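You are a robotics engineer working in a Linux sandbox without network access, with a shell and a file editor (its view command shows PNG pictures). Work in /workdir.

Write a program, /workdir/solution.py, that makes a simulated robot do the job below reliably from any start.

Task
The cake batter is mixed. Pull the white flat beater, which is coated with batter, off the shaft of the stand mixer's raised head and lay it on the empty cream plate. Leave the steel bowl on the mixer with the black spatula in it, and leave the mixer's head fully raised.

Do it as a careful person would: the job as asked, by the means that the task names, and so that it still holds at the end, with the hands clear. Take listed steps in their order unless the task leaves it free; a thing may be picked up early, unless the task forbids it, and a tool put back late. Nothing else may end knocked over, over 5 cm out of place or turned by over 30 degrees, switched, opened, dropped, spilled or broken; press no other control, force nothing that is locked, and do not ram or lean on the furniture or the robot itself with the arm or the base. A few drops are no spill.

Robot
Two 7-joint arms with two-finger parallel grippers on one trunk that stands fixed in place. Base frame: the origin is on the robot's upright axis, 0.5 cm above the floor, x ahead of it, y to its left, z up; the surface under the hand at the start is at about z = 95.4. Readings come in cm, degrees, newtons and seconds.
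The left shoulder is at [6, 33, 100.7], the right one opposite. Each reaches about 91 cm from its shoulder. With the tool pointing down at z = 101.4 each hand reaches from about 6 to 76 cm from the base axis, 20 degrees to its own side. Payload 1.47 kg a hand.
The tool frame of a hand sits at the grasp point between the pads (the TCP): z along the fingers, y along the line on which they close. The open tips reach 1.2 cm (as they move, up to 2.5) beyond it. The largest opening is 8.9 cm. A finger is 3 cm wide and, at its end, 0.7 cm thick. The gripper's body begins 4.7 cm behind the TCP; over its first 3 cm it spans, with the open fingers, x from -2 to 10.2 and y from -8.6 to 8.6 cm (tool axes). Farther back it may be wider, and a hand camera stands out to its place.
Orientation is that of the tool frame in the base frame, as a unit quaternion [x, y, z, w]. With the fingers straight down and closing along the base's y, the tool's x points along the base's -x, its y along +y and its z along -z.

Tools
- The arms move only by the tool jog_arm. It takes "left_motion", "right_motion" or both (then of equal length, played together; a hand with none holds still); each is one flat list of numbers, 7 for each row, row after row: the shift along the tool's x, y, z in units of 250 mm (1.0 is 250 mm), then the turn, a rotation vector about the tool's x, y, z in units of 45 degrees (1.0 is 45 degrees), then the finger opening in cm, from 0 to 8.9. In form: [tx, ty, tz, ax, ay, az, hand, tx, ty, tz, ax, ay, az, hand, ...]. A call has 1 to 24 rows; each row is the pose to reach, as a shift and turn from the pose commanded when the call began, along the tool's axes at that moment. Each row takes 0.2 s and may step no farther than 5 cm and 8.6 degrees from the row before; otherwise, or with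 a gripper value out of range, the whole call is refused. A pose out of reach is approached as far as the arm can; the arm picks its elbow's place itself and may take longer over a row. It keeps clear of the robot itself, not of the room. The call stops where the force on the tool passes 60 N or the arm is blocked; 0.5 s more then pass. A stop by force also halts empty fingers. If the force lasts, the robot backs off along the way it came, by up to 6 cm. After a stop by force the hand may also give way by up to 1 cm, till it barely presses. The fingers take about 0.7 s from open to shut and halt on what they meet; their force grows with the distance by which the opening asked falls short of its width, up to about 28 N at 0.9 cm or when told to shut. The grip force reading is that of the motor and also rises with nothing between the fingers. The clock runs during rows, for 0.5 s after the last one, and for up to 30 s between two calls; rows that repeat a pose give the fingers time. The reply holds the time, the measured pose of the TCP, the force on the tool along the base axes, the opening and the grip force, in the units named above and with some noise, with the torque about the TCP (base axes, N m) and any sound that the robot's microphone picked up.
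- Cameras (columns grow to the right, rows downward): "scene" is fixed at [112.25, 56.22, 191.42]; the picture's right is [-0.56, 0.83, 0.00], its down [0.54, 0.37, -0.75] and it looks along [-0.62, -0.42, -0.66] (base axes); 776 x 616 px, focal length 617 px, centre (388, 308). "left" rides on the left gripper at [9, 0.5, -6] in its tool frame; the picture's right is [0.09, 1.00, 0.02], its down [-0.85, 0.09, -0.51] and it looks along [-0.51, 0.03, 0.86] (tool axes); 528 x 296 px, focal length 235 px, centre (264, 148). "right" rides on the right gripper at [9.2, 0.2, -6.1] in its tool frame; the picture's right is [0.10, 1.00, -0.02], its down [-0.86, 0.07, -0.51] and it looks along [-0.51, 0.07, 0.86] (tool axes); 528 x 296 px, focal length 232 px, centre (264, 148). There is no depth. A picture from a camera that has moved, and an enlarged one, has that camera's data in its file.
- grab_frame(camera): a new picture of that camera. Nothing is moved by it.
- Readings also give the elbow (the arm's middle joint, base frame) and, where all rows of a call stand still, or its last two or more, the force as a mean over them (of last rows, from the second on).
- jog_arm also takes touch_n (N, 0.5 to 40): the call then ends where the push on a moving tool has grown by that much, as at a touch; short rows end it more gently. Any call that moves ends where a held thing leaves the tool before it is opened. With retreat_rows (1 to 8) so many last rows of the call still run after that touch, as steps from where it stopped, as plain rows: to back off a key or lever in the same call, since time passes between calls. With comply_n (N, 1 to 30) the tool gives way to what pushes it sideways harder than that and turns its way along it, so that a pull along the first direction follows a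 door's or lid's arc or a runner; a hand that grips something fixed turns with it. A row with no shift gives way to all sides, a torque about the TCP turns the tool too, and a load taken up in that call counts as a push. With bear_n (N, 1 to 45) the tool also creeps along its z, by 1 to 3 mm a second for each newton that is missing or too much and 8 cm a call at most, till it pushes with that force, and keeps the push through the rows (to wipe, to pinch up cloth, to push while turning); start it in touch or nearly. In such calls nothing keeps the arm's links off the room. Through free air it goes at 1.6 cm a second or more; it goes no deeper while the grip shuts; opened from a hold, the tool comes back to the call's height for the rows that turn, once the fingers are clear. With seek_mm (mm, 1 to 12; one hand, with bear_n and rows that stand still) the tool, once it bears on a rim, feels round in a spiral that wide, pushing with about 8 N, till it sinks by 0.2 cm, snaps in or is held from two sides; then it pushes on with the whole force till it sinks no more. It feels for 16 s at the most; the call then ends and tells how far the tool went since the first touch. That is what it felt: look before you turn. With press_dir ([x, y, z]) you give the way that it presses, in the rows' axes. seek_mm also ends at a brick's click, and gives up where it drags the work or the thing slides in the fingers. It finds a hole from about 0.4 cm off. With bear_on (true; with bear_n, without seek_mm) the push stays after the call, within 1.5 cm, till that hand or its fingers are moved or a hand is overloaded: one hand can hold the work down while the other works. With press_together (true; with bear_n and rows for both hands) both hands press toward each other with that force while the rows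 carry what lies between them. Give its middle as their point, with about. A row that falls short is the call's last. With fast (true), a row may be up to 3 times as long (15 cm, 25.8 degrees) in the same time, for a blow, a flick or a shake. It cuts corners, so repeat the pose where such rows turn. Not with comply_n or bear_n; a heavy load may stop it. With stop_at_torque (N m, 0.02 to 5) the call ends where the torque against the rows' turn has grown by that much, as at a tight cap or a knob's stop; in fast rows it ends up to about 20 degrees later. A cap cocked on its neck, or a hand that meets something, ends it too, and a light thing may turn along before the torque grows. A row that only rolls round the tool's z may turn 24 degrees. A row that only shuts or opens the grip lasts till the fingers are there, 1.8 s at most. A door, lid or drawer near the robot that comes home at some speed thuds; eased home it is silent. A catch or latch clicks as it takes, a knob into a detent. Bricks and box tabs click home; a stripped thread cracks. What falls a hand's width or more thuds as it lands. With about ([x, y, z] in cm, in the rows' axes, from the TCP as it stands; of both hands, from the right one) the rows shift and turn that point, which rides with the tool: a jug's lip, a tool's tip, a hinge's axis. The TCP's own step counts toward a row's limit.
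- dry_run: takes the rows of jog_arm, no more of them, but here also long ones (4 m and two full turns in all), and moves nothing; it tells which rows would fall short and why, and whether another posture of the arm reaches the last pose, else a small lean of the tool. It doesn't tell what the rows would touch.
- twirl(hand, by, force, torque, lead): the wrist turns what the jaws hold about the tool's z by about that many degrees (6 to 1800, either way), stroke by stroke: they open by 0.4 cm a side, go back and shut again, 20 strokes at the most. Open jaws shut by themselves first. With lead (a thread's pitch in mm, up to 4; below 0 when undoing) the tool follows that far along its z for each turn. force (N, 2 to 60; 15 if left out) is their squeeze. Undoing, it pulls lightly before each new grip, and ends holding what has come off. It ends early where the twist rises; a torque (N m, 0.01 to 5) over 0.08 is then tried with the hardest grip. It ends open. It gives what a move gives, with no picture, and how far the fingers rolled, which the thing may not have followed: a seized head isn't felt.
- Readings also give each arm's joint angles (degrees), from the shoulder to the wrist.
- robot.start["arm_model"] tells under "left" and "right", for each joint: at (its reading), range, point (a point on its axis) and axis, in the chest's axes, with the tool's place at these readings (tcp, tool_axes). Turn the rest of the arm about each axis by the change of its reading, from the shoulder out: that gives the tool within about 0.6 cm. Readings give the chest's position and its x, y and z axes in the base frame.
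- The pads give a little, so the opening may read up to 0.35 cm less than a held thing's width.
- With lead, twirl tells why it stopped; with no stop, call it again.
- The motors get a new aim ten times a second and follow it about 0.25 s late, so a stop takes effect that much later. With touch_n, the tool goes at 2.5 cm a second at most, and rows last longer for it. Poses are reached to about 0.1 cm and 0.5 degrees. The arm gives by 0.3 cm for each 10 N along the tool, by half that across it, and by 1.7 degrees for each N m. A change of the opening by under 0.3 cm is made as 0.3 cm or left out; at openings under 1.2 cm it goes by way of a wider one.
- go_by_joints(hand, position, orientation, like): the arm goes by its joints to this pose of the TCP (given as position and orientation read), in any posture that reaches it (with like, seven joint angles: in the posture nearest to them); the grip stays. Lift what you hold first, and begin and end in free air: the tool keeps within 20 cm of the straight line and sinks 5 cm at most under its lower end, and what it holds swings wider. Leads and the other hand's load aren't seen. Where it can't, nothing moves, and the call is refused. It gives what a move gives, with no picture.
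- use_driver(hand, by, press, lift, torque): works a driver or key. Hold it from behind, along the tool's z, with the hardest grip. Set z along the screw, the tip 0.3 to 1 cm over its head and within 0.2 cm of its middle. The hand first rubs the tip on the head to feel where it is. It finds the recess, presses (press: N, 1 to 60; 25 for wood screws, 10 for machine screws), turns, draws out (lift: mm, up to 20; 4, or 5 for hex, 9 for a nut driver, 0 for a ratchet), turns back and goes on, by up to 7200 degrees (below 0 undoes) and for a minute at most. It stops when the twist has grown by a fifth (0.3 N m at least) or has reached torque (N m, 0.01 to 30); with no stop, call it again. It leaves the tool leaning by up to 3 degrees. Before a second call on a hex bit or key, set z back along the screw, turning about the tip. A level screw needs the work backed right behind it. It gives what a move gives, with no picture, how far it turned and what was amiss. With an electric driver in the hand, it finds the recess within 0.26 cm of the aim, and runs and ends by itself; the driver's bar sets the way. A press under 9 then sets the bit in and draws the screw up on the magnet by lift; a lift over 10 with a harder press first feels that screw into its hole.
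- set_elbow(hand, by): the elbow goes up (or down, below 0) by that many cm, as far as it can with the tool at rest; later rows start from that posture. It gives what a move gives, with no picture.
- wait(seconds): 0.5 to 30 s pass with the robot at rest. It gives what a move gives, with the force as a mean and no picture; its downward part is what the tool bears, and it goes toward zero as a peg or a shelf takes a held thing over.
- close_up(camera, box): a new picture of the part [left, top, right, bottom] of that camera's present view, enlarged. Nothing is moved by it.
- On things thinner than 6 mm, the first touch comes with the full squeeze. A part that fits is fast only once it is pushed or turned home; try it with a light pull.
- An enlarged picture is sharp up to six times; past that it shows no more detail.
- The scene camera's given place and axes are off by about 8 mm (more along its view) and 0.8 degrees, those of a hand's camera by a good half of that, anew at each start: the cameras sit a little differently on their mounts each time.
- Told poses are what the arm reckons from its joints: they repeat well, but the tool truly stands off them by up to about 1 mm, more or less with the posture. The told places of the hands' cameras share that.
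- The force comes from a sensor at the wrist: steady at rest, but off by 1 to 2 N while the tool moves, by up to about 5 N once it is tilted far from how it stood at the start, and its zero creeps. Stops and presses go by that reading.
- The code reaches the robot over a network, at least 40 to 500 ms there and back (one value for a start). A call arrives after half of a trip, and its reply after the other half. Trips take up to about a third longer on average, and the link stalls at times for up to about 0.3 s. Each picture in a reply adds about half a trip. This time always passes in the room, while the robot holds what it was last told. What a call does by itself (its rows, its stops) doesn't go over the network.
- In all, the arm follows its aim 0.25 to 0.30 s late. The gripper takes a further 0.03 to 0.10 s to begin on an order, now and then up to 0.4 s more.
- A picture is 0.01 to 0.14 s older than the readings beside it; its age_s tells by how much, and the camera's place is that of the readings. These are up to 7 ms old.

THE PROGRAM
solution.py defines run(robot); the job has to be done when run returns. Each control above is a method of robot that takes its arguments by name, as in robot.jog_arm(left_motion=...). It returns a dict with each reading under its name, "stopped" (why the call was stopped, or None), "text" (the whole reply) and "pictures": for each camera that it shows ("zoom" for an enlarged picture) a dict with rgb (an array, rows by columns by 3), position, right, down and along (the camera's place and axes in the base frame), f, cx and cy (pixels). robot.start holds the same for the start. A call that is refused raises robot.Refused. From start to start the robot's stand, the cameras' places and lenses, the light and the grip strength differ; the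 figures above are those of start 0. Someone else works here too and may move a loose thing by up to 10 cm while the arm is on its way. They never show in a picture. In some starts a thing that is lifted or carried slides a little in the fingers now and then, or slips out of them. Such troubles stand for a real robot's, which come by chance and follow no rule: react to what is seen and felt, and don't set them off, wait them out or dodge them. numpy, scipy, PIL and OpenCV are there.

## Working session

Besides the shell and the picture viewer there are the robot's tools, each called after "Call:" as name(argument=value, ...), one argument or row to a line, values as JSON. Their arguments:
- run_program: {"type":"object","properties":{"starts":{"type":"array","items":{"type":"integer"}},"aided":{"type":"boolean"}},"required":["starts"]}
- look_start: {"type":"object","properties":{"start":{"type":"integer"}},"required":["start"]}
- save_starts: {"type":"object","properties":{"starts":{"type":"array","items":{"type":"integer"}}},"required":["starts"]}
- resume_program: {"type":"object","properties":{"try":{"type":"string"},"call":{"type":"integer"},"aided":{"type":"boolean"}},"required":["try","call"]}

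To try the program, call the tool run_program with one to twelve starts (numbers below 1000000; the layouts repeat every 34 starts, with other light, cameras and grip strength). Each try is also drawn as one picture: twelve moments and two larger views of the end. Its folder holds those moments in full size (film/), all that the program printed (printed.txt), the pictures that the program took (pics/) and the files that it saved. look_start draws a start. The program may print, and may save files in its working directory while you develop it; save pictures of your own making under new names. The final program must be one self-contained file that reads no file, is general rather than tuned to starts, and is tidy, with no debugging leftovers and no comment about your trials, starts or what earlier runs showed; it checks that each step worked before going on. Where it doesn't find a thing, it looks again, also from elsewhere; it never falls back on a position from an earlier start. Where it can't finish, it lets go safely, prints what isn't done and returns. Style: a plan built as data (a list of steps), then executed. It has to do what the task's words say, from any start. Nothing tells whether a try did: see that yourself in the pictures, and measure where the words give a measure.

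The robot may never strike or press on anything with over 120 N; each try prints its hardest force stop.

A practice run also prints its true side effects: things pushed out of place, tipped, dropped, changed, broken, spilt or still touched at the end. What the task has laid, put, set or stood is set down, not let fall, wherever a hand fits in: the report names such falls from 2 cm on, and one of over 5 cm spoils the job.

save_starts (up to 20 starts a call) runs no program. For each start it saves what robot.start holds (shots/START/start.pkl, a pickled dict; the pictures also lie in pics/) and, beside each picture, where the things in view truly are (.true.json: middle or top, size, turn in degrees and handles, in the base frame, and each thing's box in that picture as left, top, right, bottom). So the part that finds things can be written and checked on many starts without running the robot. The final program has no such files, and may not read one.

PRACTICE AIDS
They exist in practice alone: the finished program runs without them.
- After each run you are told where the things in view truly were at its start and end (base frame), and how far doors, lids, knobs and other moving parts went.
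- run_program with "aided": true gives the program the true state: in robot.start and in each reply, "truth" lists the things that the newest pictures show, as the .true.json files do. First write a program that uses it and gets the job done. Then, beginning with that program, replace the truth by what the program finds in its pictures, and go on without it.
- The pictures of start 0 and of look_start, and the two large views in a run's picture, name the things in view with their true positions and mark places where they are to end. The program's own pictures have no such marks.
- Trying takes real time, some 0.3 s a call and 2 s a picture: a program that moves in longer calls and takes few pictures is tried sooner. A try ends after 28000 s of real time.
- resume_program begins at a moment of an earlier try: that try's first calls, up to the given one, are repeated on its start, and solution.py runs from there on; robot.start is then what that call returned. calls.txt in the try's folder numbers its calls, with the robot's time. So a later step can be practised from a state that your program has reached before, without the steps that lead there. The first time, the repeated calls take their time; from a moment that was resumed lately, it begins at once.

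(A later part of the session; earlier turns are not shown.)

```bash
cd /workdir && cat src/25_vision.py src/30_arm.py src/40_plan.py
```

```text
# ---------------------------------------------------------------- seeing

class View:
    """A picture with its camera. Slack is how far (cm) what it shows may lie off by the camera's own error."""

    def __init__(self, picture, slack, correction=np.eye(4)):
        self.rgb, self.slack = picture["rgb"], slack
        self.f, self.centre = picture["f"], np.array([picture["cx"], picture["cy"]])
        axes = np.c_[picture["right"], picture["down"], picture["along"]]
        self.frame = correction @ pose(axes, picture["position"])
        self.fields = {}

    def project(self, points):
        local = apply(np.linalg.inv(self.frame), points)
        return self.centre + self.f * local[..., :2] / np.maximum(local[..., 2:], 1)

    def edges(self, blur):
        """Each pixel's edge direction as a vector at twice its angle, about 1 long on a clear edge."""
        level = int(round(2 * np.log2(max(blur, 0.7))))
        if level not in self.fields:
            blur = 2 ** (level / 2)
            fine = max(0.8, 0.35 * blur)
            tones = np.log(self.rgb.astype(np.float32) + 25) @ TONE_MIX
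            tones = cv2.GaussianBlur(tones, (0, 0), fine)
            dx, dy = (cv2.Sobel(tones, -1, *order) / 8 for order in ((1, 0), (0, 1)))
            tensor = np.stack([(dx * dx - dy * dy).sum(2), (2 * dx * dy).sum(2), (dx * dx + dy * dy).sum(2)], 2)
            near = cv2.GaussianBlur(tensor, (0, 0), blur)
            wide = cv2.GaussianBlur(tensor[..., 2], (0, 0), 2 * blur + 1)
            floor = 0.02 ** 2 / (fine * blur)
            self.fields[level] = near[..., :2] / np.sqrt((near[..., 2] + floor) * (2 * wide + floor))[..., None]
        return self.fields[level]

    def sample(self, field, local):
        """A field's values where points of the camera's frame appear."""
        depth = np.where(local[..., 2:] > 1, local[..., 2:], 1e-3)
        where = np.clip(self.centre - 0.5 + self.f * local[..., :2] / depth, -9, 9999).astype(np.float32)
        return cv2.remap(field, where, None, cv2.INTER_LINEAR)

    def match(self, outline, frames, scales, tolerance):
        """How well the outline lies on the picture's edges, in each of the frames: about 1 at best, 0 by chance."""
        local = (np.linalg.inv(self.frame) @ frames).astype(np.float32)
        field = self.edges(tolerance * self.f / max(np.median(length(local[:, :3, 3])), 5))
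        axes = local[:, :3, :3].transpose(0, 2, 1)
        scales = np.reshape(scales, (-1, 1, 1)).astype(np.float32)
        points = scales * (outline[:, :3] @ axes) + local[:, None, :3, 3]
        normals = np.cross(points, outline[:, 3:6] @ axes)
        normals /= length(normals)[..., None] + 1e-6
        side = np.sign(np.sum(normals * (outline[:, 6:9] @ axes), -1, keepdims=True))
        found = self.sample(field, points + side * scales * outline[:, 9:] * normals)
        a, b = normals[..., 0], normals[..., 1]
        return np.mean((found[..., 0] * (a * a - b * b) + found[..., 1] * 2 * a * b) / (a * a + b * b + 1e-6), 1)


def climb(score, guess, spread, tolerances):
    """The parameters near a guess that score best, by sampling ever closer round the best samples."""
    mean, shape = np.array(guess, float), np.diag(np.square(spread))
    for tolerance in tolerances:
        for _ in range(8):
            samples = RANDOM.multivariate_normal(mean, shape, 30 * len(mean), method="eigh")
            best = samples[np.argsort(-score(samples, tolerance))[:len(samples) // 6]]
            shape = 0.35 * shape + 0.65 * (best - mean).T @ (best - mean) / len(best)
            mean = best.mean(0)
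        shape *= 3
    return mean


def fit(outline, views, frame, scale, spread, tolerances, about=None):
    """Fit an outline to the views; gives its frame, its scale and its match in each view.

    Spread is the doubt about the guess: shifts along and turns about some axes (its own if none), and scale.
    """
    free, about = np.flatnonzero(spread), frame if about is None else about
    within = np.linalg.inv(about) @ frame

    def placed(samples):
        change = np.zeros((len(samples), 7))
        change[:, free] = samples[:, :len(free)]
        motion = pose(Rotation.from_rotvec(change[:, 3:6], degrees=True).as_matrix(), change[:, :3])
        return about @ motion @ within, scale + change[:, 6]

    def matches(samples, tolerance):
        frames, scales = placed(samples)
        errors = samples[:, len(free):].reshape(len(samples), -1, 2)
        return np.array([view.match(outline, shifted(frames, view.slack * errors[:, k] @ view.frame[:3, :2].T), scales, tolerance)
                         for k, view in enumerate(views)])

    def score(samples, tolerance):
        return matches(samples, tolerance).sum(0) - 0.015 * np.sum(samples[:, len(free):] ** 2, 1)

    spread = np.r_[np.take(spread, free), np.full(2 * len(views), 0.7)]
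    best = climb(score, np.zeros(len(spread)), spread, tolerances)[None]
    frames, scales = placed(best)
    return frames[0], scales[0], matches(best, tolerances[-1])[:, 0]


def best_fit(outline, views, guesses, spread, tolerances, about=None):
    fits = [fit(outline, views, frame, scale, spread, tolerances, about) for frame, scale in guesses]
    return max(fits, key=lambda found: found[2].sum())


def search(outline, views, low, high, variants, count=4, step=1.5):
    """The likeliest frames and scales of an outline in a region, out of some (axes, scale) variants."""
    grid = np.stack(np.meshgrid(*(np.arange(a, b + step, step) for a, b in zip(low, high)), indexing="ij"), -1)
    parts = np.array_split(grid.reshape(-1, 3), grid.size // 6000 + 1)
    totals = np.zeros((len(variants),) + grid.shape[:3])
    for total, (axes, scale) in zip(totals, variants):
        for view in views:
            found = [view.match(outline, pose(np.tile(axes, (len(part), 1, 1)), part), scale, 0.4 * step) for part in parts]
            total += ndimage.maximum_filter(np.concatenate(found).reshape(total.shape), 1 + 2 * round(view.slack / step))
    best = totals.max(0)
    peaks = np.argwhere(best == ndimage.maximum_filter(best, 5))
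    peaks = [tuple(peak) for peak in peaks[np.argsort(-best[tuple(peaks.T)])[:count]]]
    chosen = [variants[np.argmax(totals[(slice(None),) + peak])] for peak in peaks]
    return [(pose(axes, grid[peak]), scale) for peak, (axes, scale) in zip(peaks, chosen)]


# ---------------------------------------------------------------- arms

def gripper_balls(opening):
    """Balls (x, y, z, radius) that cover a gripper and its camera, in the tool frame."""
    half, ahead = opening / 2, 1.3 * (1 - (opening / FULL_OPENING) ** 2)
    balls = [(0, 0, -27, 5.2), (0, 0, -22, 4.8), (0, 0, -17, 4.2), (0, 0, -13, 4.2), (-4.7, 0, -10.3, 2.3),
             (5, 0, -10.5, 1.2), (7.5, 0, -9, 1.2), (9.8, 0, -7.2, 2.1)]
    for side in (-1, 1):
        balls += [(0, 4 * side, -16, 1.8), (0, 2 * side, -10, 3.4), (0, 2.6 * side, -7, 2.6),
                  (0, side * (0.75 * half + 3.6), ahead - 6.4, 1.7), (0, side * (half + 1.3), ahead - 3.2, 1.5)]
        balls += [(x, side * (half + 0.4), ahead + z, 0.7) for x in (-0.8, 0.8) for z in (0.5, -1.2)]
    return np.array(balls, float)


class Arm:
    """Kinematics of one arm, for many postures at once."""

    def __init__(self, start, hand):
        model = start["arm_model"][hand]
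        chest = pose(np.transpose(start["chest axes"]), start["chest position"])
        self.zero = np.array(model["at"])
        self.low, self.high = np.transpose(model["range"]) + [[4], [-4]]
        self.points = apply(chest, model["point"])
        self.axes = unit(model["axis"] @ chest[:3, :3].T)
        self.tool = chest @ pose(Rotation.from_matrix(np.transpose(model["tool_axes"])).as_matrix(), model["tcp"])

    def forward(self, joints):
        """Tool poses, and a point on each joint's axis and its direction."""
        frame, points, axes = pose(np.tile(np.eye(3), (len(joints), 1, 1))), [], []
        for point, axis, angle in zip(self.points, self.axes, (joints - self.zero).T):
            points.append(apply(frame, point))
            axes.append(frame[:, :3, :3] @ axis)
            rotation = turn(axis, angle)
            frame = frame @ pose(rotation, point - rotation @ point)
        return frame @ self.tool, np.stack(points, 1), np.stack(axes, 1)

    def solve(self, targets, seeds, rounds=50):
        """Postures near the seeds for the target poses, and which of them get there."""
        joints = np.array(seeds, float)
        targets = np.broadcast_to(targets, (len(joints), 4, 4))
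        todo = np.arange(len(joints))
        for _ in range(rounds):
            if not len(todo):
                break
            tool, points, axes = self.forward(joints[todo])
            twist = Rotation.from_matrix(targets[todo, :3, :3] @ tool[:, :3, :3].transpose(0, 2, 1)).as_rotvec()
            miss = np.c_[targets[todo, :3, 3] - tool[:, :3, 3], 20 * twist]
            size = length(miss)
            miss *= np.minimum(1, 10 / np.maximum(size, 1e-9))[:, None]
            slope = np.concatenate([np.cross(axes, tool[:, None, :3, 3] - points), 20 * axes], 2)
            for _ in range(2):
                step = (slope @ np.linalg.solve(slope.transpose(0, 2, 1) @ slope + np.eye(6), miss[..., None]))[..., 0]
                slope[((joints[todo] <= self.low) & (step < 0)) | ((joints[todo] >= self.high) & (step > 0))] = 0
            step *= np.minimum(1, 0.4 / np.maximum(np.abs(step).max(1), 1e-9))[:, None]
            joints[todo] = np.clip(joints[todo] + np.degrees(step), self.low, self.high)
            todo = todo[size > 0.03]
        return joints, ~np.isin(np.arange(len(joints)), todo)

    def random_postures(self, count):
        return RANDOM.uniform(self.low, self.high, (count, 7)) * [0.6, 0.7, 0.6, 0.8, 1, 0.8, 1] + [0, 0, 0, 20, 0, 0, 0]

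    def balls(self, joints, carried):
        """Centres and radii of balls that cover the arm and what its tool frame carries."""
        tool, points, axes = self.forward(joints)
        shoulder, upper, elbow, wrist = (points[:, i] for i in (1, 2, 3, 5))
        forearm = axes[:, 4] * np.sign(np.sum(axes[:, 4] * (wrist - elbow), 1))[:, None]
        centres = [shoulder + k * (upper - shoulder) for k in (0, 0.3, 0.6, 0.85)] + [elbow]
        centres += [shoulder + 6 * axes[:, 1], elbow - 6 * axes[:, 3], wrist - 29 * forearm - 4 * axes[:, 3]]
        centres += [wrist - k * forearm for k in (28, 21, 14, 7, 0)] + [wrist + 5 * axes[:, 5]]
        centres = np.concatenate([np.stack(centres, 1), apply(tool, carried[:, :3])], 1)
        return centres, np.r_[LINK_RADII, carried[:, 3]]


# ---------------------------------------------------------------- free space

def box(frame, low, high, rounding=0.0):
    """Signed distance to a box with rounded edges."""
    inverse, middle, half = np.linalg.inv(frame), np.add(low, high) / 2, np.subtract(high, low) / 2

    def distance(points):
        out = np.abs(apply(inverse, points) - middle) - (half - rounding)
        return length(np.maximum(out, 0)) + np.minimum(out.max(-1), 0) - rounding
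    return distance


def rod(a, b, radius):
    """Signed distance to a rod with round ends."""
    a, along = np.asarray(a, float), np.subtract(b, a)
    return lambda p: length(p - a - np.clip((p - a) @ along / (along @ along), 0, 1)[..., None] * along) - radius


def drum(a, b, radius):
    """Signed distance to a cylinder with flat ends."""
    middle, axis, half = np.add(a, b) / 2, unit(np.subtract(b, a)), length(np.subtract(b, a)) / 2

    def distance(points):
        along = (points - middle) @ axis
        out = np.stack([length(points - middle - along[..., None] * axis) - radius, np.abs(along) - half], -1)
        return length(np.maximum(out, 0)) + np.minimum(out.max(-1), 0)
    return distance


def cluster(centres, radii):
    """Signed distance to a set of balls."""
    def distance(points):
        squares = np.sum(points ** 2, -1)[..., None] - 2 * points @ centres.T + np.sum(centres ** 2, -1)
        return (np.sqrt(np.maximum(squares, 0)) - radii).min(-1)
    return distance


def gap(obstacles, centres, radii):
    return np.min([(distance(centres) - radii).min(-1) for distance in obstacles], 0)


TRUNK = [rod((-9, 0, 74), (-9, 0, 150), 4.5), rod((-8, -5, 153), (-8, 5, 153), 9),
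         box(pose(), (-16, -45, 60), (16, 45, 78))]


class Space:
    """The postures that one arm can take among some obstacles, and ways between them."""

    def __init__(self, arm, carried, obstacles):
        self.arm, self.carried, self.obstacles = arm, carried, obstacles + TRUNK

    def clearance(self, joints):
        centres, radii = self.arm.balls(np.atleast_2d(joints), self.carried)
        hand = len(LINK_RADII)
        foot = rod(centres[0, 0], centres[0, 0] - 27 * Z, 7)(centres[:, hand - 2:]) - radii[hand - 2:]
        own = length(centres[:, hand:, None] - centres[:, None, :8]) - radii[hand:, None] - radii[:8]
        return np.min([gap(self.obstacles, centres, radii), foot.min(1), own.min((1, 2))], 0)

    def is_open(self, a, b, margin):
        """Whether the straight way keeps the margin, which may shrink toward a tight end."""
        count = int(np.abs(b - a).sum() / 3) + 3
        room = self.clearance(span(a, b, count))
        ramp = 0.15 * np.arange(count)
        return np.all(room > np.minimum(margin, np.minimum(room[0] + ramp, room[-1] + ramp[::-1]) - 0.3))

    def choose(self, routes, costs, near, margin, tries=24):
        """The best of several routes of tool poses: its index and its postures, or None.

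        A route begins with its hardest pose, and the arm must get from each pose to the next without turning over.
        """
        routes = np.asarray(routes)
        index = np.repeat(np.arange(len(routes)), tries)
        seeds = self.arm.random_postures(len(index))
        seeds[::tries] = near
        chain, room = seeds[:, None], np.full(len(index), 8.0)
        for k in range(routes.shape[1]):
            joints, good = self.arm.solve(routes[index, k], chain[:, -1])
            good &= (joints[:, 3] > STRAIGHT_ELBOW) & ((np.abs(joints - chain[:, -1]).max(1) < 60) | (k == 0))
            if good.any():
                room[good] = np.minimum(room[good], self.clearance(joints[good]))
                good &= room > margin
            if not good.any():
                return None
            index, room, chain = index[good], room[good], np.concatenate([chain, joints[:, None]], 1)[good]
        elbow_height = self.arm.forward(chain[:, 1])[1][:, 3, 2]
        total = np.broadcast_to(costs, len(routes))[index] + self.strain(chain[:, 1:], near).max(1) - 4 * elbow_height
        best = np.argmin(total + 150 / (room - margin + 0.5))
        return index[best], chain[best, 1:]

    def strain(self, joints, near):
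        """How awkward postures are: far from a given one, stretched, or close to the joints' limits."""
        to_limit = np.minimum(joints - self.arm.low, self.arm.high - joints)
        cramp = np.maximum(25 - to_limit, 0).sum(-1) + np.maximum(STRAIGHT_ELBOW + 25 - joints[..., 3], 0)
        return 0.5 * np.abs(joints - near) @ JOINT_WEIGHTS + 3 * cramp

    def way(self, start, goal, margin):
        """Postures that lead from start to goal by straight joint moves: the shortest way on a random map, or None."""
        if self.is_open(start, goal, margin):
            return [start, goal]
        vias = span(start, goal, 900) + RANDOM.normal(size=(900, 7)) * RANDOM.uniform(4, 45, (900, 1))
        vias = RANDOM.permutation(np.clip(vias, self.arm.low, self.arm.high))
        nodes = np.vstack([start, goal, vias[self.clearance(vias) > margin][:120]])
        places = self.arm.forward(nodes)[0][:, :3, 3]
        costs = length(places[:, None] - places) + 0.3 * np.abs(nodes[:, None] - nodes) @ JOINT_WEIGHTS + 5
        is_open = cache(lambda a, b: self.is_open(nodes[a], nodes[b], margin))
        for _ in range(500):
            onward = dijkstra(costs, indices=1, return_predecessors=True)[1]
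            if onward[0] < 0:
                break
            route = [0]
            while route[-1] != 1:
                route.append(onward[route[-1]])
            blocked = [leg for leg in zip(route, route[1:]) if not is_open(*leg)]
            if not blocked:
                return list(nodes[route])
            for a, b in blocked:
                costs[a, b] = costs[b, a] = np.inf
        return None

    def hops(self, a, b, longest):
        """A straight joint move, cut into pieces in which the tool goes nearly straight too."""
        track = self.arm.forward(span(a, b, 13))[0][:, :3, 3]
        sinks = min(track[0, 2], track[-1, 2]) - track[:, 2].min()
        if np.abs(b - a).max() < 30 and sinks < 2 and length(np.diff(track, axis=0)).sum() < longest:
            return [b]
        return self.hops(a, (a + b) / 2, longest) + self.hops((a + b) / 2, b, longest)
```

```bash
cd /workdir && cat src/50_things.py src/60_robot.py; cat dev/wrap.py dev/env.py dev/y2.py dev/lg.sh dev/sum.sh build.sh
```

```text
# ---------------------------------------------------------------- the things

class Thing:
    """Something that was found: its frame, and its size against the drawings above."""

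    def __init__(self, frame, scale):
        self.frame, self.scale = frame, scale

    def at(self, *point):
        return apply(self.frame, self.scale * np.array(point, float))

    def moved(self, motion):
        return type(self)(motion @ self.frame, self.scale)


class Beater(Thing):
    """Origin at the sleeve's mouth, x across the blade's plane, y up the shaft."""

    def middle(self):
        return self.at(0, -7.4, 0)

    def tip(self):
        return self.at(0, -14.2, 0)

    def balls(self):
        rim = resampled(BLADE_RIM + SHOULDERS, 1.2)[0]
        inside = [(0, a, b) for a in (-7, -9, -11, -12.5) for b in (-3, -1, 1, 3)]
        centres = np.vstack([rim, inside, span((0, -0.8, 0), (0, -5, 0), 5)])
        radii = np.r_[np.full(len(centres) - 5, 0.6), np.ones(5)]
        return np.c_[apply(self.frame, self.scale * centres), self.scale * radii]

    def grasp(self, roll, pitch):
        """A tool pose on the sleeve, camera over the blade: rolled round it from square on, and pitched to its mouth."""
        z = turn(Y, roll) @ turn(Z, pitch) @ X
        return self.frame @ pose(tool_axes(z, -Y), -GRIP_BELOW_MOUTH * self.scale * Y - GRIP_AHEAD * z)

    def swung(self, angle):
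        """The beater in a tool's frame, after it has pivoted between the pads, away from the camera."""
        return self.moved(pivot(GRIP_AHEAD * Z, turn(Y, -angle)))


class Head(Thing):
    """Origin at the mouth of the seated beater's sleeve, y up the shaft, z toward the nose."""

    def sunk(self, angle):
        return self.moved(pivot(self.at(0, 1, -15.4), turn(self.frame[:3, 0], angle)))

    def body(self):
        s = self.scale
        return [box(self.frame, s * np.array((-5.9, 4.6, -23)), s * np.array((5.9, 15.4, 7.7)), 2.5),
                drum(self.at(0, 1.6, 1.55), self.at(0, 5, 1.55), 3.7 * s),
                drum(self.at(0, 2.6, 1.55), self.at(0, 5, 1.55), 4.9 * s), rod(self.at(0, -1.2, 0), self.at(0, 2, 0), 0.6)]

    def press(self, swing, tilt):
        """A tool pose with the edge of the shut fingertips on the nose."""
        axes = tool_axes(turn(Z, swing) @ turn(Y, tilt) @ X, Z)
        return self.frame @ pose(axes, self.scale * np.array((0, 11.3, 7.6)) + axes @ (1.5, 0, -2.5))

    def wedge(self, pitch):
        """A tool pose with the fingertips beside the shaft, between the hub and the seated beater's shoulder."""
        axes = tool_axes(turn(Z, pitch) @ X, Z)
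        return self.frame @ pose(axes, self.scale * np.array((0, -1, 1.5)) + (0.5, 0, 1.5) + axes @ (0, 0, -2.2))


class Mixer(Thing):
    """Origin at the mouth of the seated beater's sleeve, y level toward the column, z up."""

    def __init__(self, frame, scale):
        super().__init__(frame, scale)
        self.head = Head(frame @ RAISED_HEAD, scale)
        self.seated = Beater(frame @ SEATED_BEATER, scale)
        self.across, self.up_shaft, self.to_nose = self.head.frame[:3, :3].T
        self.counter = self.at(0, 0, -33.9)[2]

    def block(self, low, high):
        return box(self.frame, self.scale * np.array(low), self.scale * np.array(high))

    def stand(self):
        """Column, foot, bowl and spatula."""
        return [self.block((-5.5, 3.5, -34), (5.5, 18, -8.5)), self.block((-10.7, -17, -34), (10.7, 21, -30)),
                drum(self.at(0, -7.7, -34), self.at(0, -7.7, -12), 11.2 * self.scale),
                rod(self.at(-2.9, -14, -16.6), self.at(-5.8, -21.8, -4.8), 1.3)]

    def surroundings(self):
        """Room left for whatever else stands on the counter: behind the mixer, beyond it and past the board."""
        return [self.block((-18, 26, -34), (90, 90, 12)), self.block((20, -8, -34), (90, 90, -16)),
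                self.block((-32, -160, -34), (90, -76, -12))]

    def worktop(self, height):
        return self.block((-32, -200, -130), (120, 200, -33.9 + height))


class Plate(Thing):
    """Origin at the middle of the rim."""

    def gap(self, frame, balls):
        """How high some balls in a frame are over the dish, or over the utensils that may lie round it."""
        centres = apply(frame, balls[:, :3]) - self.frame[:3, 3]
        surface = np.interp(length(centres[..., :2]) / self.scale, (5.5, 10.4, 12, 14), (-1.5, 0, 0, 4.5))
        return np.min(centres[..., 2] - self.scale * surface - balls[:, 3], -1)


# ---------------------------------------------------------------- the robot

class Trouble(Exception):
    """A step did not work."""


class Refusal(Trouble):
    """A move was not made, because the robot or the planner saw no way to make it."""


class Link:
    """Makes the robot's calls and keeps its latest readings."""

    def __init__(self, robot):
        self.robot, self.readings = robot, dict(robot.start)

    def call(self, control, **arguments):
        try:
            reply = getattr(self.robot, control)(**arguments)
        except self.robot.Refused as refusal:
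            raise Refusal(f"{control} was refused: {refusal}") from None
        self.readings.update(reply)
        return reply


class Camera:
    def __init__(self, link, name, slack):
        self.link, self.name, self.slack, self.fix = link, name, slack, np.eye(4)

    def view(self, picture):
        return View(picture, self.slack, self.fix)

    def picture(self):
        return self.link.call("grab_frame", camera=self.name)["pictures"][self.name]

    def look(self, at=None, radius=0):
        """A new view: the whole picture, or a close-up of a ball round a point if that is in sight."""
        whole = self.view(self.picture())
        if at is None:
            return whole
        size, middle = np.array(whole.rgb.shape[1::-1]), whole.project(at)
        half = np.abs(whole.project(at + radius * np.vstack([np.eye(3), -np.eye(3)])) - middle).max() * size / size[1]
        if np.any(middle < 0) or np.any(middle > size) or half[1] > 0.4 * size[1]:
            return whole
        middle = np.clip(middle, half, size - half)
        reply = self.link.call("close_up", camera=self.name, box=[int(v) for v in (*(middle - half), *(middle + half))])
        return self.view(reply["pictures"]["zoom"])


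class SceneCamera(Camera):
    def __init__(self, link):
        super().__init__(link, "scene", 1.5)

    def align(self, outline, frame, scale):
        """Correct the camera's told place by an outline whose place the hand cameras have found."""
        view = View(self.picture(), 0)
        seen, _, match = best_fit(outline, [view], [(frame, scale)] * 4, (1.5, 1.5, 1.5, 0, 0, 0.8, 0), (1.5, 0.6, 0.25),
                                  pose(view.frame[:3, :3], frame[:3, 3]))
        if match[0] > 0.45:
            self.fix, self.slack = frame @ np.linalg.inv(seen), 0.5


class Hand(Camera):
    """An arm with its gripper and camera. In a tight place it keeps the poses that lead out again."""

    def __init__(self, link, name):
        super().__init__(link, name, 0.6)
        self.arm, self.opening, self.held, self.way_out = Arm(link.readings, name), FULL_OPENING, None, []
        self.mount = View(link.robot.start["pictures"][name], 0, np.linalg.inv(self.pose))
        self.finger_views = [self.mount]

    def reading(self, what):
        return np.array(self.link.readings[f"{self.name}_{what}"], float)

    @property
    def pose(self):
        return pose(Rotation.from_quat(self.reading("orientation")).as_matrix(), self.reading("position"))

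    @property
    def joints(self):
        return self.reading("joint angles")

    def carried(self):
        return np.vstack([gripper_balls(self.reading("gripper_width"))] + ([self.held.balls()] if self.held else []))

    def shape(self, postures=None):
        """The arm as an obstacle, as it stands or in some postures."""
        centres, radii = self.arm.balls(self.joints[None] if postures is None else postures, self.carried())
        return cluster(centres.reshape(-1, 3), np.tile(radii, len(centres)))

    def view(self, picture):
        return View(picture, self.slack, self.pose @ self.fix @ np.linalg.inv(self.pose))

    def calibrate(self):
        """Find where the camera truly sits from where it sees the open fingers."""
        self.finger_views = self.finger_views[-3:] + [View(self.picture(), 0, np.linalg.inv(self.pose))]
        guesses = [(pose(place=k * self.mount.frame[:3, 2]), 1) for k in (-1.5, -0.7, 0, 0.7, 1.5)]
        seen, _, match = best_fit(FINGERS_OUTLINE, self.finger_views, guesses, (0.3, 0.3, 0.3, 0, 0, 0, 0), (0.2, 0.1, 0.05))
        if match.max() > 0.6:
            self.fix, self.slack = np.linalg.inv(seen), 0.2

    def vantages(self, eyes, target):
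        """Tool poses that put the camera at one of the eyes, facing the target, either way up."""
        poses = []
        for eye in eyes:
            along = unit(np.subtract(target, eye))
            right = unit(np.cross(along, Z))
            rolled = np.c_[right, np.cross(along, right), along] @ turn(Z, (-30, 0, 30, 150, 180, 210))
            poses += list(pose(rolled, eye) @ np.linalg.inv(self.mount.frame))
        return np.array(poses)

    def act(self, control, **arguments):
        reply = self.link.call(control, **arguments)
        if self.held and self.reading("gripper_width") < 0.3:
            self.held = None
            raise Trouble("the beater slipped out of the fingers")
        return reply

    def rows(self, shifts, turns=(0, 0, 0), **options):
        """One jog; shifts and turns are in the tool's axes."""
        shifts = np.array(shifts, float)
        table = np.c_[shifts / 25, np.broadcast_to(turns, shifts.shape) / 45, np.full(len(shifts), self.opening)]
        return self.act("jog_arm", **{f"{self.name}_motion": table.ravel().tolist()}, **options)

    def glide(self, target, step=2.0, **options):
        """Go straight to a pose; tells whether something stopped the hand."""
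        for _ in range(6):
            change = np.linalg.inv(self.pose) @ target
            twist = Rotation.from_matrix(change[:3, :3]).as_rotvec(degrees=True)
            count = int(max(length(change[:3, 3]) / step, length(twist) / min(7, 5 * step))) + 1
            shares = np.arange(1, min(count, 24) + 1)[:, None] / count
            if self.rows(shares * change[:3, 3], shares * twist, **options)["stopped"]:
                return True
            if count <= 24:
                break
        return False

    def reach(self, target, step=2.0, **options):
        if self.glide(target, step, **options) or length(self.pose[:3, 3] - target[:3, 3]) > 1:
            raise Trouble(f"the {self.name} hand did not get where it was sent")

    def nudge(self, by):
        """Shift the commanded pose a little (base axes), then rest; gives the force on the tool."""
        self.rows(np.outer((0.5, 1, 1, 1, 1), by @ self.pose[:3, :3]))
        return self.reading("contact_force")

    def settle(self):
        """Rest a moment; gives the force on the tool."""
        self.act("wait", seconds=0.5)
        return self.reading("contact_force")

    def set_fingers(self, opening):
        if opening != self.opening:
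            self.opening = opening
            self.rows(np.zeros((3, 3)))

    def withdraw(self):
        while self.way_out:
            self.glide(self.way_out.pop(0), 1.2)

    def travel(self, space, goal):
        """Go to a posture along a free way, in short hops so that the arm keeps to that way."""
        for margin in (3, 2.5, 2, 2, 1.5, 1):
            way = space.way(self.joints, goal, margin)
            if way and all(self.hop(hop) for leg in zip(way, way[1:]) for hop in space.hops(*leg, 18 if self.held else 40)):
                return
        raise Refusal(f"the {self.name} arm found no free way")

    def hop(self, joints):
        """Go to a nearby posture; tells whether the arm took that one, and not another with the same tool pose."""
        tool = self.arm.forward(joints[None])[0][0]
        try:
            stopped = self.act("go_by_joints", hand=self.name, position=tool[:3, 3].tolist(), like=joints.tolist(),
                               orientation=Rotation.from_matrix(tool[:3, :3]).as_quat().tolist())["stopped"]
        except Refusal:
            stopped = self.glide(tool)
        if stopped:
            raise Trouble(f"the {self.name} arm met something")
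        return np.abs(self.joints - joints).max() < 20




# ======== dev logging
import pickle, time
DEV = dict(T={}, fits=[], log=open('dev_log.txt', 'w'), step='')
def dlog(*a):
    print(*a, file=DEV['log'], flush=True)
np.set_printoptions(precision=2, suppress=True, linewidth=200)
_call = Link.call
def call(self, control, **a):
    try: r = _call(self, control, **a)
    except Trouble as e:
        dlog('   REFUSED', e, a.get('like')); raise
    DEV['n'] = DEV.get('n', 0) + 1
    for t in r.get('truth') or []: DEV['T'][t['name']] = t
    h = a.get('hand') or ('left' if 'left_motion' in a else 'right' if 'right_motion' in a else None)
    extra = [x[:60] for x in r['text'].split('\n') if not x.startswith(('left_', 'right_', 'chest', 't:', 'left joints', 'right joints')) and 'of its own' not in x]
    DEV.setdefault('calls', []).append((DEV['step'], control, a, {k: v for k, v in r.items() if k not in ('pictures',)}))
    now = {t['name']: t for t in r.get('truth') or []}
    job = DEV.get('job')
    if job is not None and h == job.taker.name and 'flat beater' in now:
        P = job.taker.pose; c = apply(np.linalg.inv(P), now['flat beater']['centre'])
        if length(c) < 12: extra = ['IN', c.round(1), 'g', (-P[2, :3]).round(1)] + extra
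    for nm in ('beater shaft', 'mixer head'):
        if nm in now and now[nm]['now'] != DEV.get(nm): DEV[nm] = now[nm]['now']; extra = [nm.split()[1].upper(), DEV[nm]] + extra
    if control == 'go_by_joints':
        d = np.abs(np.array(r[h + '_joint angles']) - a['like']).max()
        dlog('   .', DEV['n'], 'JUMP' if d > 15 else 'hop', h, '%.0f' % d, np.round(a['like']), r[h + '_position'], r[h + '_gripper_width'], *extra)
    elif control == 'jog_arm' and 'pull' in DEV['step']:
        R = job.mixer.head.frame[:3, :3]; DEV.setdefault('p0', np.array(r[h + '_position']))
        dlog('   ', DEV['n'], 'PULL d', (r[h + '_position'] - DEV['p0']) @ R, 'F', ((r[h + '_contact_force'] - job.rest[:3]) @ R).round(1), 'M', r[h + '_moment'] @ R, 'w', r[h + '_gripper_width'], *extra)
    elif control == 'jog_arm':
        dlog('   ', DEV['n'], h[0], r[h + '_position'], 'F', r[h + '_contact_force'], 'M', r[h + '_moment'], 'w', r[h + '_gripper_width'], r[h + '_grip_force'], *extra)
    elif extra and control == 'wait': dlog('   wait', *extra)
    return r
Link.call = call
_best_fit = best_fit
def best_fit(outline, views, guesses, spread, tolerances, about=None):
    r = _best_fit(outline, views, guesses, spread, tolerances, about)
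    import sys
    return record(sys._getframe(1).f_code.co_name, views, r, guesses, about)
def record(who, views, r, guesses, about):
    T = DEV['T']; err = ''
    if 'mixer' in who and 'flat beater' in T:
        m = Mixer(r[0], r[1]); b = T['flat beater']
        err = (m.head.frame[:3, :3].T @ (m.seated.middle() - b['centre']), 'hd %.1f' % (np.degrees(np.arctan2(r[0][1, 0], r[0][0, 0])) - b['yaw'] + 48), 's %.3f' % (r[1] / b['size'][2] * 15.03))
    elif 'plate' in who:
        err = (r[0][:3, 3],)
        if 'cream side plate' in T:
            p = T['cream side plate']; err = (r[0][:3, 3] - [*p['centre'][:2], p['foot_top_z'][1]], 's %.3f' % (r[1] / p['size'][0] * 21))
    elif who == 'calibrate': err = (r[0][:3, 3],)
    elif who == 'align': err = ((r[0] - guesses[0][0])[:3, 3],)
    elif 'head' not in who:
        F = r[0]; err = (Beater(F, r[1]).middle(), 'n', F[:3, 0])
        if 'flat beater' in T:
            b = T['flat beater']
            err = (F[:3, :3].T @ (Beater(F, r[1]).middle() - b['centre']), 'tilt %.1f' % (np.degrees(np.arccos(-F[2, 1])) - b['tilt']), 'yaw %.1f' % ((np.degrees(np.arctan2(-F[1, 2], -F[0, 2])) - b['yaw'] + 180) % 360 - 180))
    dlog('  FIT', who, r[2], *err)
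    DEV['fits'].append(dict(who=who, step=DEV['step'], views=[dict(rgb=v.rgb, slack=v.slack, f=v.f, centre=v.centre, frame=v.frame) for v in views], result=r, T=dict(T), guesses=guesses, about=about, taker=DEV['job'].taker.name, readings={k: v for k, v in DEV['job'].link.readings.items() if k not in ('pictures', 'truth')}))
    return r
def logged(name, step):
    def f(job, *a, **k):
        DEV['step'] = name; DEV['job'] = job; t = time.process_time(); dlog('STEP', name, 't', job.link.readings['t'])
        try: return step(job, *a, **k)
        except Trouble as e:
            dlog('  TROUBLE', e); raise
        finally:
            dlog('  cpu %.1f' % (time.process_time() - t), job.grip if 'grip' in name else '')
    return f
PLANS = {k: [Step(s.name, logged(s.name, s.action)) for s in v] for k, v in PLANS.items()}
_mh = Job.measure_held
def mh(self):
    DEV['seen'] = []; before = self.taker.held
    _mh(self)
    h = self.taker.held; b = h.moved(self.taker.pose)
    record('measure_held', DEV['seen'], (b.frame, b.scale, np.array([v.match(beater_outline(0.7), b.frame[None], b.scale, 0.25)[0] for v in DEV['seen']])), [(before.frame, before.scale)], None)
    dlog('  FIT   pitch %.0f roll %.0f' % (-np.degrees(np.arctan2(-h.frame[2, 1], -h.frame[0, 1])), np.degrees(np.arcsin(-h.frame[1, 0]))), 'grip at', apply(np.linalg.inv(h.frame), GRIP_AHEAD * Z))
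Job.measure_held = mh
PLANS = {k: [Step(s.name, logged(s.name, mh)) if 'is held' in s.name else s for s in v] for k, v in PLANS.items()}
_look = Camera.look
def look(self, *a, **k):
    v = _look(self, *a, **k); DEV.setdefault('seen', []).append(v); return v
Camera.look = look
_run = run
def run(robot):
    try: _run(robot)
    finally: pickle.dump(DEV['fits'], open('fits.pkl', 'wb')); pickle.dump(DEV.get('calls'), open('calls.pkl', 'wb'))
import glob,sys
for f in sorted(glob.glob('/workdir/src/*.py')): exec(compile(open(f).read(),f,'exec'))
_keep=dict(globals())
exec(open('/workdir/dev/lib.py').read())
globals().update(_keep)
sys.path.insert(0,'/workdir/dev'); from tab import load,ALL; from mont import mont; from PIL import Image
np.set_printoptions(precision=2,suppress=True,linewidth=160)
def rect(c,o,ex,ey,xr,yr,px=30,grid=1):
    xs=np.arange(xr[0],xr[1],1/px); ys=np.arange(yr[1],yr[0],-1/px)
    P=o+xs[None,:,None]*ex+ys[:,None,None]*ey; uv=(proj(c,P)-0.5).astype(np.float32)
    im=cv2.remap(c['rgb'],uv[...,0],uv[...,1],cv2.INTER_LINEAR); g=im.copy()
    for x in range(int(xr[0]),int(xr[1])+1):
        if x%grid==0: cv2.line(g,(int((x-xr[0])*px),0),(int((x-xr[0])*px),9999),(255,0,0) if x%(5*grid)==0 else (0,0,255),1)
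    for y in range(int(yr[0]),int(yr[1])+1):
        if y%grid==0: cv2.line(g,(0,int((yr[1]-y)*px)),(9999,int((yr[1]-y)*px)),(255,0,0) if y%(5*grid)==0 else (0,0,255),1)
    im=cv2.addWeighted(im,.7,g,.3,0)
    for x in range(int(xr[0]),int(xr[1])+1):
        if x%grid==0: cv2.putText(im,str(x),(int((x-xr[0])*px),im.shape[0]-4),0,0.35,(255,255,0))
    for y in range(int(yr[0]),int(yr[1])+1):
        if y%grid==0: cv2.putText(im,str(y),(0,int((yr[1]-y)*px)),0,0.35,(255,255,0))
    return Image.fromarray(im)
def draw(v,out,F,s,im=None,col=(255,0,0),k=1):
    if im is None: im=cv2.resize(v.rgb,None,fx=k,fy=k,interpolation=cv2.INTER_CUBIC)
    P=apply(F,s*out[:,:3]); n=unit(np.cross(P-v.frame[:3,3],out[:,3:6]@F[:3,:3].T)); sd=np.sign(np.sum(n*(out[:,6:9]@F[:3,:3].T),1,keepdims=True))
    for q in v.project(P+sd*n*s*out[:,9:])*k: cv2.circle(im,tuple(int(x) for x in np.clip(q,-99,9999)),1,col,-1)
    return im
def mkview(d):
    v=View.__new__(View); v.__dict__.update(d); v.fields={}; return v
def fits(run,who=None):
    out=[]
    for d in sorted(glob.glob(f'/workdir/runs/{run}')):
        try: L=pickle.load(open(d+'/fits.pkl','rb'))
        except Exception: continue
        for f in L:
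            if who is None or who in f['who']:
                f['run']=d.split('/')[-1]; f['views']=[mkview(v) for v in f['views']]; out.append(f)
    return out
def tool(r,h='right'): return pose(Rotation.from_quat(r[h+'_orientation']).as_matrix(),r[h+'_position'])
def drawballs(v,C,R,k=2,col=(255,0,0),im=None):
    if im is None: im=cv2.resize(v.rgb,None,fx=k,fy=k,interpolation=cv2.INTER_CUBIC)
    for c,r in zip(C,R):
        d=(c-v.frame[:3,3])@v.frame[:3,2]
        if d>3: cv2.circle(im,tuple(int(x) for x in v.project(c)*k),int(r*v.f/d*k),col,1)
    return im
class Dummy:
    class Refused(Exception): pass
def truejob(s):
    r=Dummy(); r.start,T=load(s); j=Job(r)
    c,M,u,sc=truth_frame(T)
    j.mixer=Mixer(pose(M,c+7.5*sc*u),sc); j.beater=j.mixer.seated
    p=T['cream side plate']; j.plate=Plate(pose(place=[*p['centre'][:2],p['foot_top_z'][1]]),p['size'][0]/21)
    return j,T
import numpy as np
from scipy.spatial.transform import Rotation
np.set_printoptions(precision=2, suppress=True)
def run(robot):
    o=robot.grab_frame(camera='scene'); s=robot.start
    T={t['name']:t for t in o['truth']}
    u=-np.array(T['mixer gear hub']['axis']); u*=np.sign(u[2])/np.linalg.norm(u)
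    X=np.cross(u,[0,0,1]); X/=np.linalg.norm(X); H=np.c_[X,u,np.cross(X,u)]
    L=dict(s); A=1.3
    def Rm(): return Rotation.from_quat(L['left_orientation']).as_matrix()
    def P(): return L['left_position']+A*Rm()[:,2]
    def go(d,ry=0,g=0,**k):
        o=robot.jog_arm(left_motion=[float(x) for f in (.5,1,1,1,1) for x in (*(f*np.array(d)@Rm()/25),0,f*ry/45,0,g)],about=[0,0,A],**k); L.update(o)
    go([0,0,0],0,3); go(0.65*u-0.7*Rm()[:,2],4,3); F0=np.array(L['left_contact_force']); M0=np.array(L['left_moment']); go([0,0,0],0,0); p0=P()
    def show(tag=''):
        T={t['name']:t for t in L['truth']}
        print(tag,'%.1f'%np.degrees(np.arcsin(Rm()[:,2]@u)),(P()-p0)@H,((L['left_contact_force']-F0)@H).round(1),'M %.2f'%((L['left_moment']-M0)@Rm()[:,1]),L['left_gripper_width'],T['mixer head']['now'],'%.0f'%(T['mixer gear hub']['now']*2.4),'%.1f'%((np.array(T['flat beater']['centre'])-p0)@u),'POP'*('pop' in L['text']))
    show()
    for k in range(16):
        F=(L['left_contact_force']-F0)@H; d=(P()-p0)@H
        if d[1]<-0.7: break
        go(H@[-0.5*d[0],(F[1]-4)/20,F[2]/30],1.3); show()
    robot.grab_frame(camera='left')
    go([0,0,0],-1.5); show('back')
    go([0,0,0],0,2.5); show('open')
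    go([0,0,0],0,2.5); show('open')
#!/bin/sh
sed -n "/STEP $2/,/STEP ${3:-zzz}/p" /workdir/runs/$1/dev_log.txt | grep -E "IN|SHAFT|HEAD|STEP|FIT|PULL|TROUBLE|JUMP|cpu.*\("| sed -E '/PULL/s/ IN .*\]//; /PULL/!s/ M \[[^]]*\]//; s/hop (right|left) ([0-9]+) \[[^]]*\]/hop \2/' | cut -c1-140
#!/bin/sh
# usage: sum.sh 013
for d in /workdir/runs/$1*; do echo "== $d"; grep -E "FIT|TROUBLE|JUMP|heard|REFUSED|cpu .* \(|slid|leaves|left the" $d/dev_log.txt | grep -v "FIT calibrate" | uniq | cut -c1-${2:-170}; cat $d/printed.txt; done
#!/bin/sh
cd /workdir; cat src/*.py > solution.py; for f in "$@"; do cat dev/$f.py >> solution.py; done; python3 -m py_compile solution.py
```

```bash
cd /workdir && ls runs/021_start2 runs/021_start2/pics runs/021_start2/film; sed -n '/STEP keep/,/STEP grip/p' runs/021_start2/dev_log.txt | cut -c1-220; grep -n "" runs/021_start2/calls.txt | sed -n 30,80p | cut -c1-120
```

```text
runs/021_start2:
calls.pkl
calls.txt
dev_log.txt
film
film.png
fits.pkl
pics
printed.txt
solution.py

runs/021_start2/film:
00_0s.png
01_11s.png
02_19s.png
03_29s.png
04_36s.png
05_48s.png
06_66s.png
07_79s.png
08_90s.png
09_102s.png
10_115s.png
11_124s.png

runs/021_start2/pics:
000_left.json
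000_left.png
000_right.json
000_right.png
000_scene.json
000_scene.png
005_right.json
005_right.png
013_left.json
013_left.png
014_left.json
014_left.png
015_right.json
015_right.png
016_scene.json
016_scene.png
017_left.json
017_left.png
018_zoom.json
018_zoom.png
019_right.json
019_right.png
020_zoom.json
020_zoom.png
021_scene.json
021_scene.png
022_zoom.json
022_zoom.png
029_right.json
029_right.png
030_left.json
030_left.png
031_right.json
031_right.png
032_scene.json
032_scene.png
033_scene.json
033_scene.png
045_left.json
045_left.png
046_left.json
046_left.png
050_left.json
050_left.png
086_left.json
086_left.png
087_left.json
087_left.png
091_left.json
091_left.png
STEP keep the head from sinking t 27.2
   . 31 hop left 2 [-76. -53.  19.  83.  32. 110. 119.] [32.16, 31.06, 138.58] 8.9 SHAFT 0.0
   . 32 hop left 1 [-69. -49.  21.  88.   9.  97. 118.] [30.2, 41.62, 139.87] 8.9
   . 33 hop left 1 [-62. -44.  22.  93. -14.  84. 116.] [29.71, 49.59, 142.53] 8.9
   . 34 hop left 0 [-55. -40.  24.  98. -37.  70. 114.] [32.69, 53.82, 146.11] 8.9
   . 35 hop left 0 [-49. -36.  25. 102. -60.  57. 113.] [39.68, 53.39, 148.82] 8.9 HEAD 57.0
   . 36 hop left 1 [-42. -31.  27. 107. -83.  44. 111.] [49.12, 47.88, 147.94] 8.9
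   . 37 hop left 2 [ -35.  -27.   28.  112. -106.   30.  109.] [57.55, 38.46, 141.52] 8.9
   . 38 hop left 2 [ -29.  -23.   30.  117. -129.   17.  107.] [61.55, 27.89, 130.16] 8.9
  FIT calibrate [0.85 0.85 0.84] [-0.04  0.34  0.53]
  FIT measure_beater [0.61] [-0.33  0.23  0.76] tilt -0.0 yaw -1.2
    42 l [68.39, 29.36, 131.75] F [-0.8, -1.1, -0.7] M [0.03, -0.11, 0.11] w 2.59 0.0 IN [-3.6  6.6  6.4] g [-0.8  0.5 -0.1]
  FIT measure_beater [0.6  0.45] [-0.18  0.2   0.59] tilt -0.0 yaw -0.7
    45 l [69.43, 29.77, 131.92] F [-0.7, -1.2, -0.7] M [0.03, -0.1, 0.14] w 2.59 0.1 IN [-3.5  6.7  5.3] g [-0.8  0.5 -0.1]
    46 l [73.85, 30.62, 132.38] F [-1.0, -1.3, -0.5] M [0.02, -0.12, 0.15] w 2.59 0.0 SHAFT -3.5 IN [-4.   6.5  0.9] g [-0.8  0.5 -0.1]
    48 l [73.82, 30.74, 132.38] F [-1.1, 0.6, -0.1] M [0.05, -0.07, 0.14] w 2.85 0.1 IN [-4.   6.7  0.9] g [-0.8  0.5 -0.1]
    49 l [73.83, 30.75, 132.37] F [-0.9, -0.1, -0.4] M [0.03, -0.08, 0.12] w 2.88 0.1 IN [-3.9  6.7  0.8] g [-0.8  0.5 -0.1]
    50 l [73.83, 30.79, 132.38] F [-0.9, 0.3, -0.6] M [0.11, -0.11, 0.12] w 3.17 0.1 IN [-4.1  6.7  0.9] g [-0.8  0.5 -0.1]
    51 l [73.83, 30.79, 132.37] F [-0.9, 0.2, -0.7] M [0.11, -0.09, 0.14] w 3.17 0.0 IN [-4.   6.7  0.9] g [-0.8  0.5 -0.1]
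    52 l [73.82, 30.88, 132.43] F [-1.2, 1.3, -1.8] M [0.07, -0.1, 0.15] w 3.52 0.0 IN [-4.2  6.8  0.9] g [-0.8  0.5 -0.1]
    53 l [73.82, 30.88, 132.43] F [-1.1, 1.3, -1.7] M [0.06, -0.09, 0.16] w 3.52 0.0 IN [-4.2  6.8  0.9] g [-0.8  0.5 -0.1]
    54 l [73.85, 30.93, 132.47] F [-0.5, 1.6, -1.1] M [0.06, -0.07, 0.13] w 3.84 0.0 SHAFT -3.8 IN [-4.2  6.9  0.9] g [-0.8  0.5 -0.1]
    55 l [73.84, 30.94, 132.48] F [-0.7, 0.1, -0.6] M [0.05, -0.08, 0.12] w 3.84 0.1 IN [-4.2  6.9  0.9] g [-0.8  0.5 -0.1]
    56 l [73.89, 30.97, 132.48] F [-0.1, 1.1, -0.7] M [0.05, -0.16, 0.17] w 4.19 0.0 SHAFT -4.5 IN [-4.2  6.9  0.9] g [-0.8  0.5 -0.1]
    57 l [73.88, 30.97, 132.48] F [0.8, 0.6, -1.7] M [0.07, -0.14, 0.17] w 4.19 0.0 IN [-4.2  6.9  1. ] g [-0.8  0.5 -0.1]
    58 l [73.96, 30.93, 132.45] F [2.2, 0.3, -1.5] M [0.08, -0.14, 0.2] w 4.51 0.0 SHAFT -5.3 IN [-4.3  6.9  0.8] g [-0.8  0.5 -0.1]
    59 l [73.95, 30.93, 132.45] F [2.5, -0.3, -1.4] M [0.09, -0.12, 0.19] w 4.51 0.0 IN [-4.3  6.9  0.9] g [-0.8  0.5 -0.1]
    60 l [73.85, 30.96, 132.54] F [-0.9, -1.6, -1.0] M [0.02, -0.11, 0.14] w 2.59 0.1 IN [-4.3  6.9  1. ] g [-0.8  0.5 -0.1]
    61 l [68.47, 29.58, 131.68] F [-0.8, -0.9, -0.9] M [0.03, -0.12, 0.09] w 2.59 0.1 IN [-4.2  6.7  6.5] g [-0.8  0.5 -0.1]
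    62 l [61.55, 27.95, 130.29] F [-0.8, -1.0, -0.9] M [0.03, -0.14, 0.11] w 2.59 0.2
    63 l [61.55, 27.93, 130.31] F [-0.8, -1.1, -0.8] M [0.03, -0.12, 0.11] w 8.9 0.1
  cpu 1.7 
STEP grip the beater's sleeve t 80.7
30:30 29.9 s grab_frame
31:31 33.1 s go_by_joints
32:32 34.4 s go_by_joints
33:33 35.7 s go_by_joints
34:34 37.2 s go_by_joints
35:35 38.5 s go_by_joints
36:36 40.0 s go_by_joints
37:37 41.4 s go_by_joints
38:38 43.5 s go_by_joints
39:39 44.6 s wait
40:40 44.8 s grab_frame
41:41 45.8 s grab_frame
42:42 48.3 s jog_arm
43:43 49.4 s wait
44:44 49.6 s grab_frame
45:45 51.2 s jog_arm
46:46 54.2 s jog_arm
47:47 55.3 s wait
48:48 56.6 s jog_arm
49:49 58.3 s jog_arm
50:50 59.6 s jog_arm
51:51 61.3 s jog_arm
52:52 62.5 s jog_arm
53:53 64.2 s jog_arm
54:54 65.7 s jog_arm
55:55 67.3 s jog_arm
56:56 68.8 s jog_arm
57:57 70.5 s jog_arm
58:58 72.0 s jog_arm
59:59 73.6 s jog_arm
60:60 75.1 s jog_arm
61:61 76.8 s jog_arm
62:62 78.8 s jog_arm
63:63 80.7 s jog_arm
64:64 82.1 s go_by_joints
65:65 83.5 s go_by_joints
66:66 84.8 s go_by_joints
67:67 86.2 s go_by_joints
68:68 87.6 s go_by_joints
69:69 89.0 s go_by_joints
70:70 90.3 s go_by_joints
71:71 91.7 s go_by_joints
72:72 92.8 s wait
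73:73 93.0 s grab_frame
74:74 94.3 s grab_frame
75:75 96.3 s jog_arm
76:76 97.5 s wait
77:77 97.6 s grab_frame
78:78 99.3 s jog_arm
79:79 102.4 s jog_arm
80:80 103.6 s wait
```

View /workdir/start0/pics/000_scene.png

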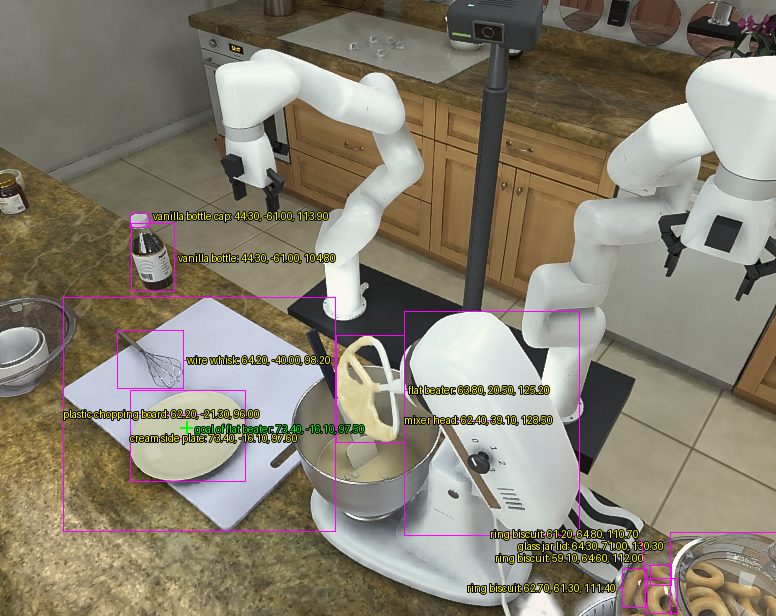

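```bash
cd /workdir && cat > dev/y3.py <<'EOF'
import numpy as np
from scipy.spatial.transform import Rotation
np.set_printoptions(precision=2, suppress=True)
def run(robot):
    o=robot.grab_frame(camera='scene'); s=robot.start
    T={t['name']:t for t in o['truth']}
    u=-np.array(T['mixer gear hub']['axis']); u*=np.sign(u[2])/np.linalg.norm(u)
    X=np.cross(u,[0,0,1]); X/=np.linalg.norm(X); H=np.c_[X,u,np.cross(X,u)]
    p=o['pictures']['scene']; P=np.array(s['left_position'])-p['position']
    c=np.array([p['cx'],p['cy']])+p['f']*np.array([P@p['right'],P@p['down']])/(P@p['along'])
    robot.close_up(camera='scene',box=[int(c[0]-70),int(c[1]-55),int(c[0]+70),int(c[1]+55)])
    robot.grab_frame(camera='left')
    print({k:T[k] for k in ('mixer gear hub','flat beater','beater shaft')})
EOF
cp dev/y3.py solution.py
```

```text
(no output)
```

Call:
resume_program(
  try="021_start2",
  call=59,
  aided=true,
)

```text
start 2: the program crashed; ended at 74 s after 3 calls; force stops 0; side effects: mixer planet is still touched; beater is still touched; picture: runs/022_start2/film.png
truly, at the start (base frame, cm): flat beater middle [76.1, 27.4, 126.0], turned 50.0 degrees; cream side plate middle [80.6, -9.0, 98.3], turned 51.0 degrees; vanilla bottle cap middle [54.9, -62.6, 114.7], turned 176.0 degrees; vanilla bottle middle [54.9, -62.6, 105.6], turned 176.0 degrees; wire whisk middle [66.1, -34.0, 98.8], turned 114.0 degrees
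truly, at the end (base frame, cm): flat beater middle [76.4, 27.9, 125.3], turned 60.0 degrees; cream side plate middle [80.6, -9.0, 98.3], turned 51.0 degrees; beater shaft middle [76.0, 34.3, 130.5], turned to -5.3 degrees (shut 0.0, open 360.0); mixer gear hub middle [75.9, 35.3, 133.0], turned to -2.2 degrees (shut 0.0, open 360.0); mixer head middle [75.6, 46.2, 129.3], turned to 57.0 degrees (shut 0.0, open 57.0); mixer speed dial middle [83.0, 47.1, 131.1], turned to 0.0 degrees (shut 0.0, open 180.0); rubber spatula middle [73.4, 19.6, 113.5], turned -109.0 degrees; steel mixing bowl middle [76.1, 26.0, 108.6], turned 84.0 degrees; stand mixer middle [75.8, 35.8, 108.3], turned 92.0 degrees; wire whisk middle [66.1, -34.0, 98.8], turned 114.0 degrees; plastic chopping board middle [72.7, -14.5, 96.7], turned 85.0 degrees; vanilla bottle cap middle [54.9, -62.6, 114.7], turned 176.0 degrees; glass mixing bowl middle [90.4, -50.2, 101.4], turned 25.0 degrees
truly, parts that move: mixer gear hub turns from 0 (shut) to 360 (open) degrees: 0 at the start, -2.2 to 0 on the way, -2.2 at the end; mixer head turns from 0 (shut) to 57 (open) degrees: 57 at the start, 57 to 57 on the way, 57 at the end; mixer speed dial turns from 0 (shut) to 180 (open) degrees: 0 at the start, 0 to 0 on the way, 0 at the end; beater shaft turns from 0 (shut) to 360 (open) degrees: -5.3 at the start, -5.3 to -5.3 on the way, -5.3 at the end
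Traceback (most recent call last):
  File "solution.py", line 13, in run
    print({k:T[k] for k in ('mixer gear hub','flat beater','beater shaft')})
             ~^^^
KeyError: 'beater shaft'
```

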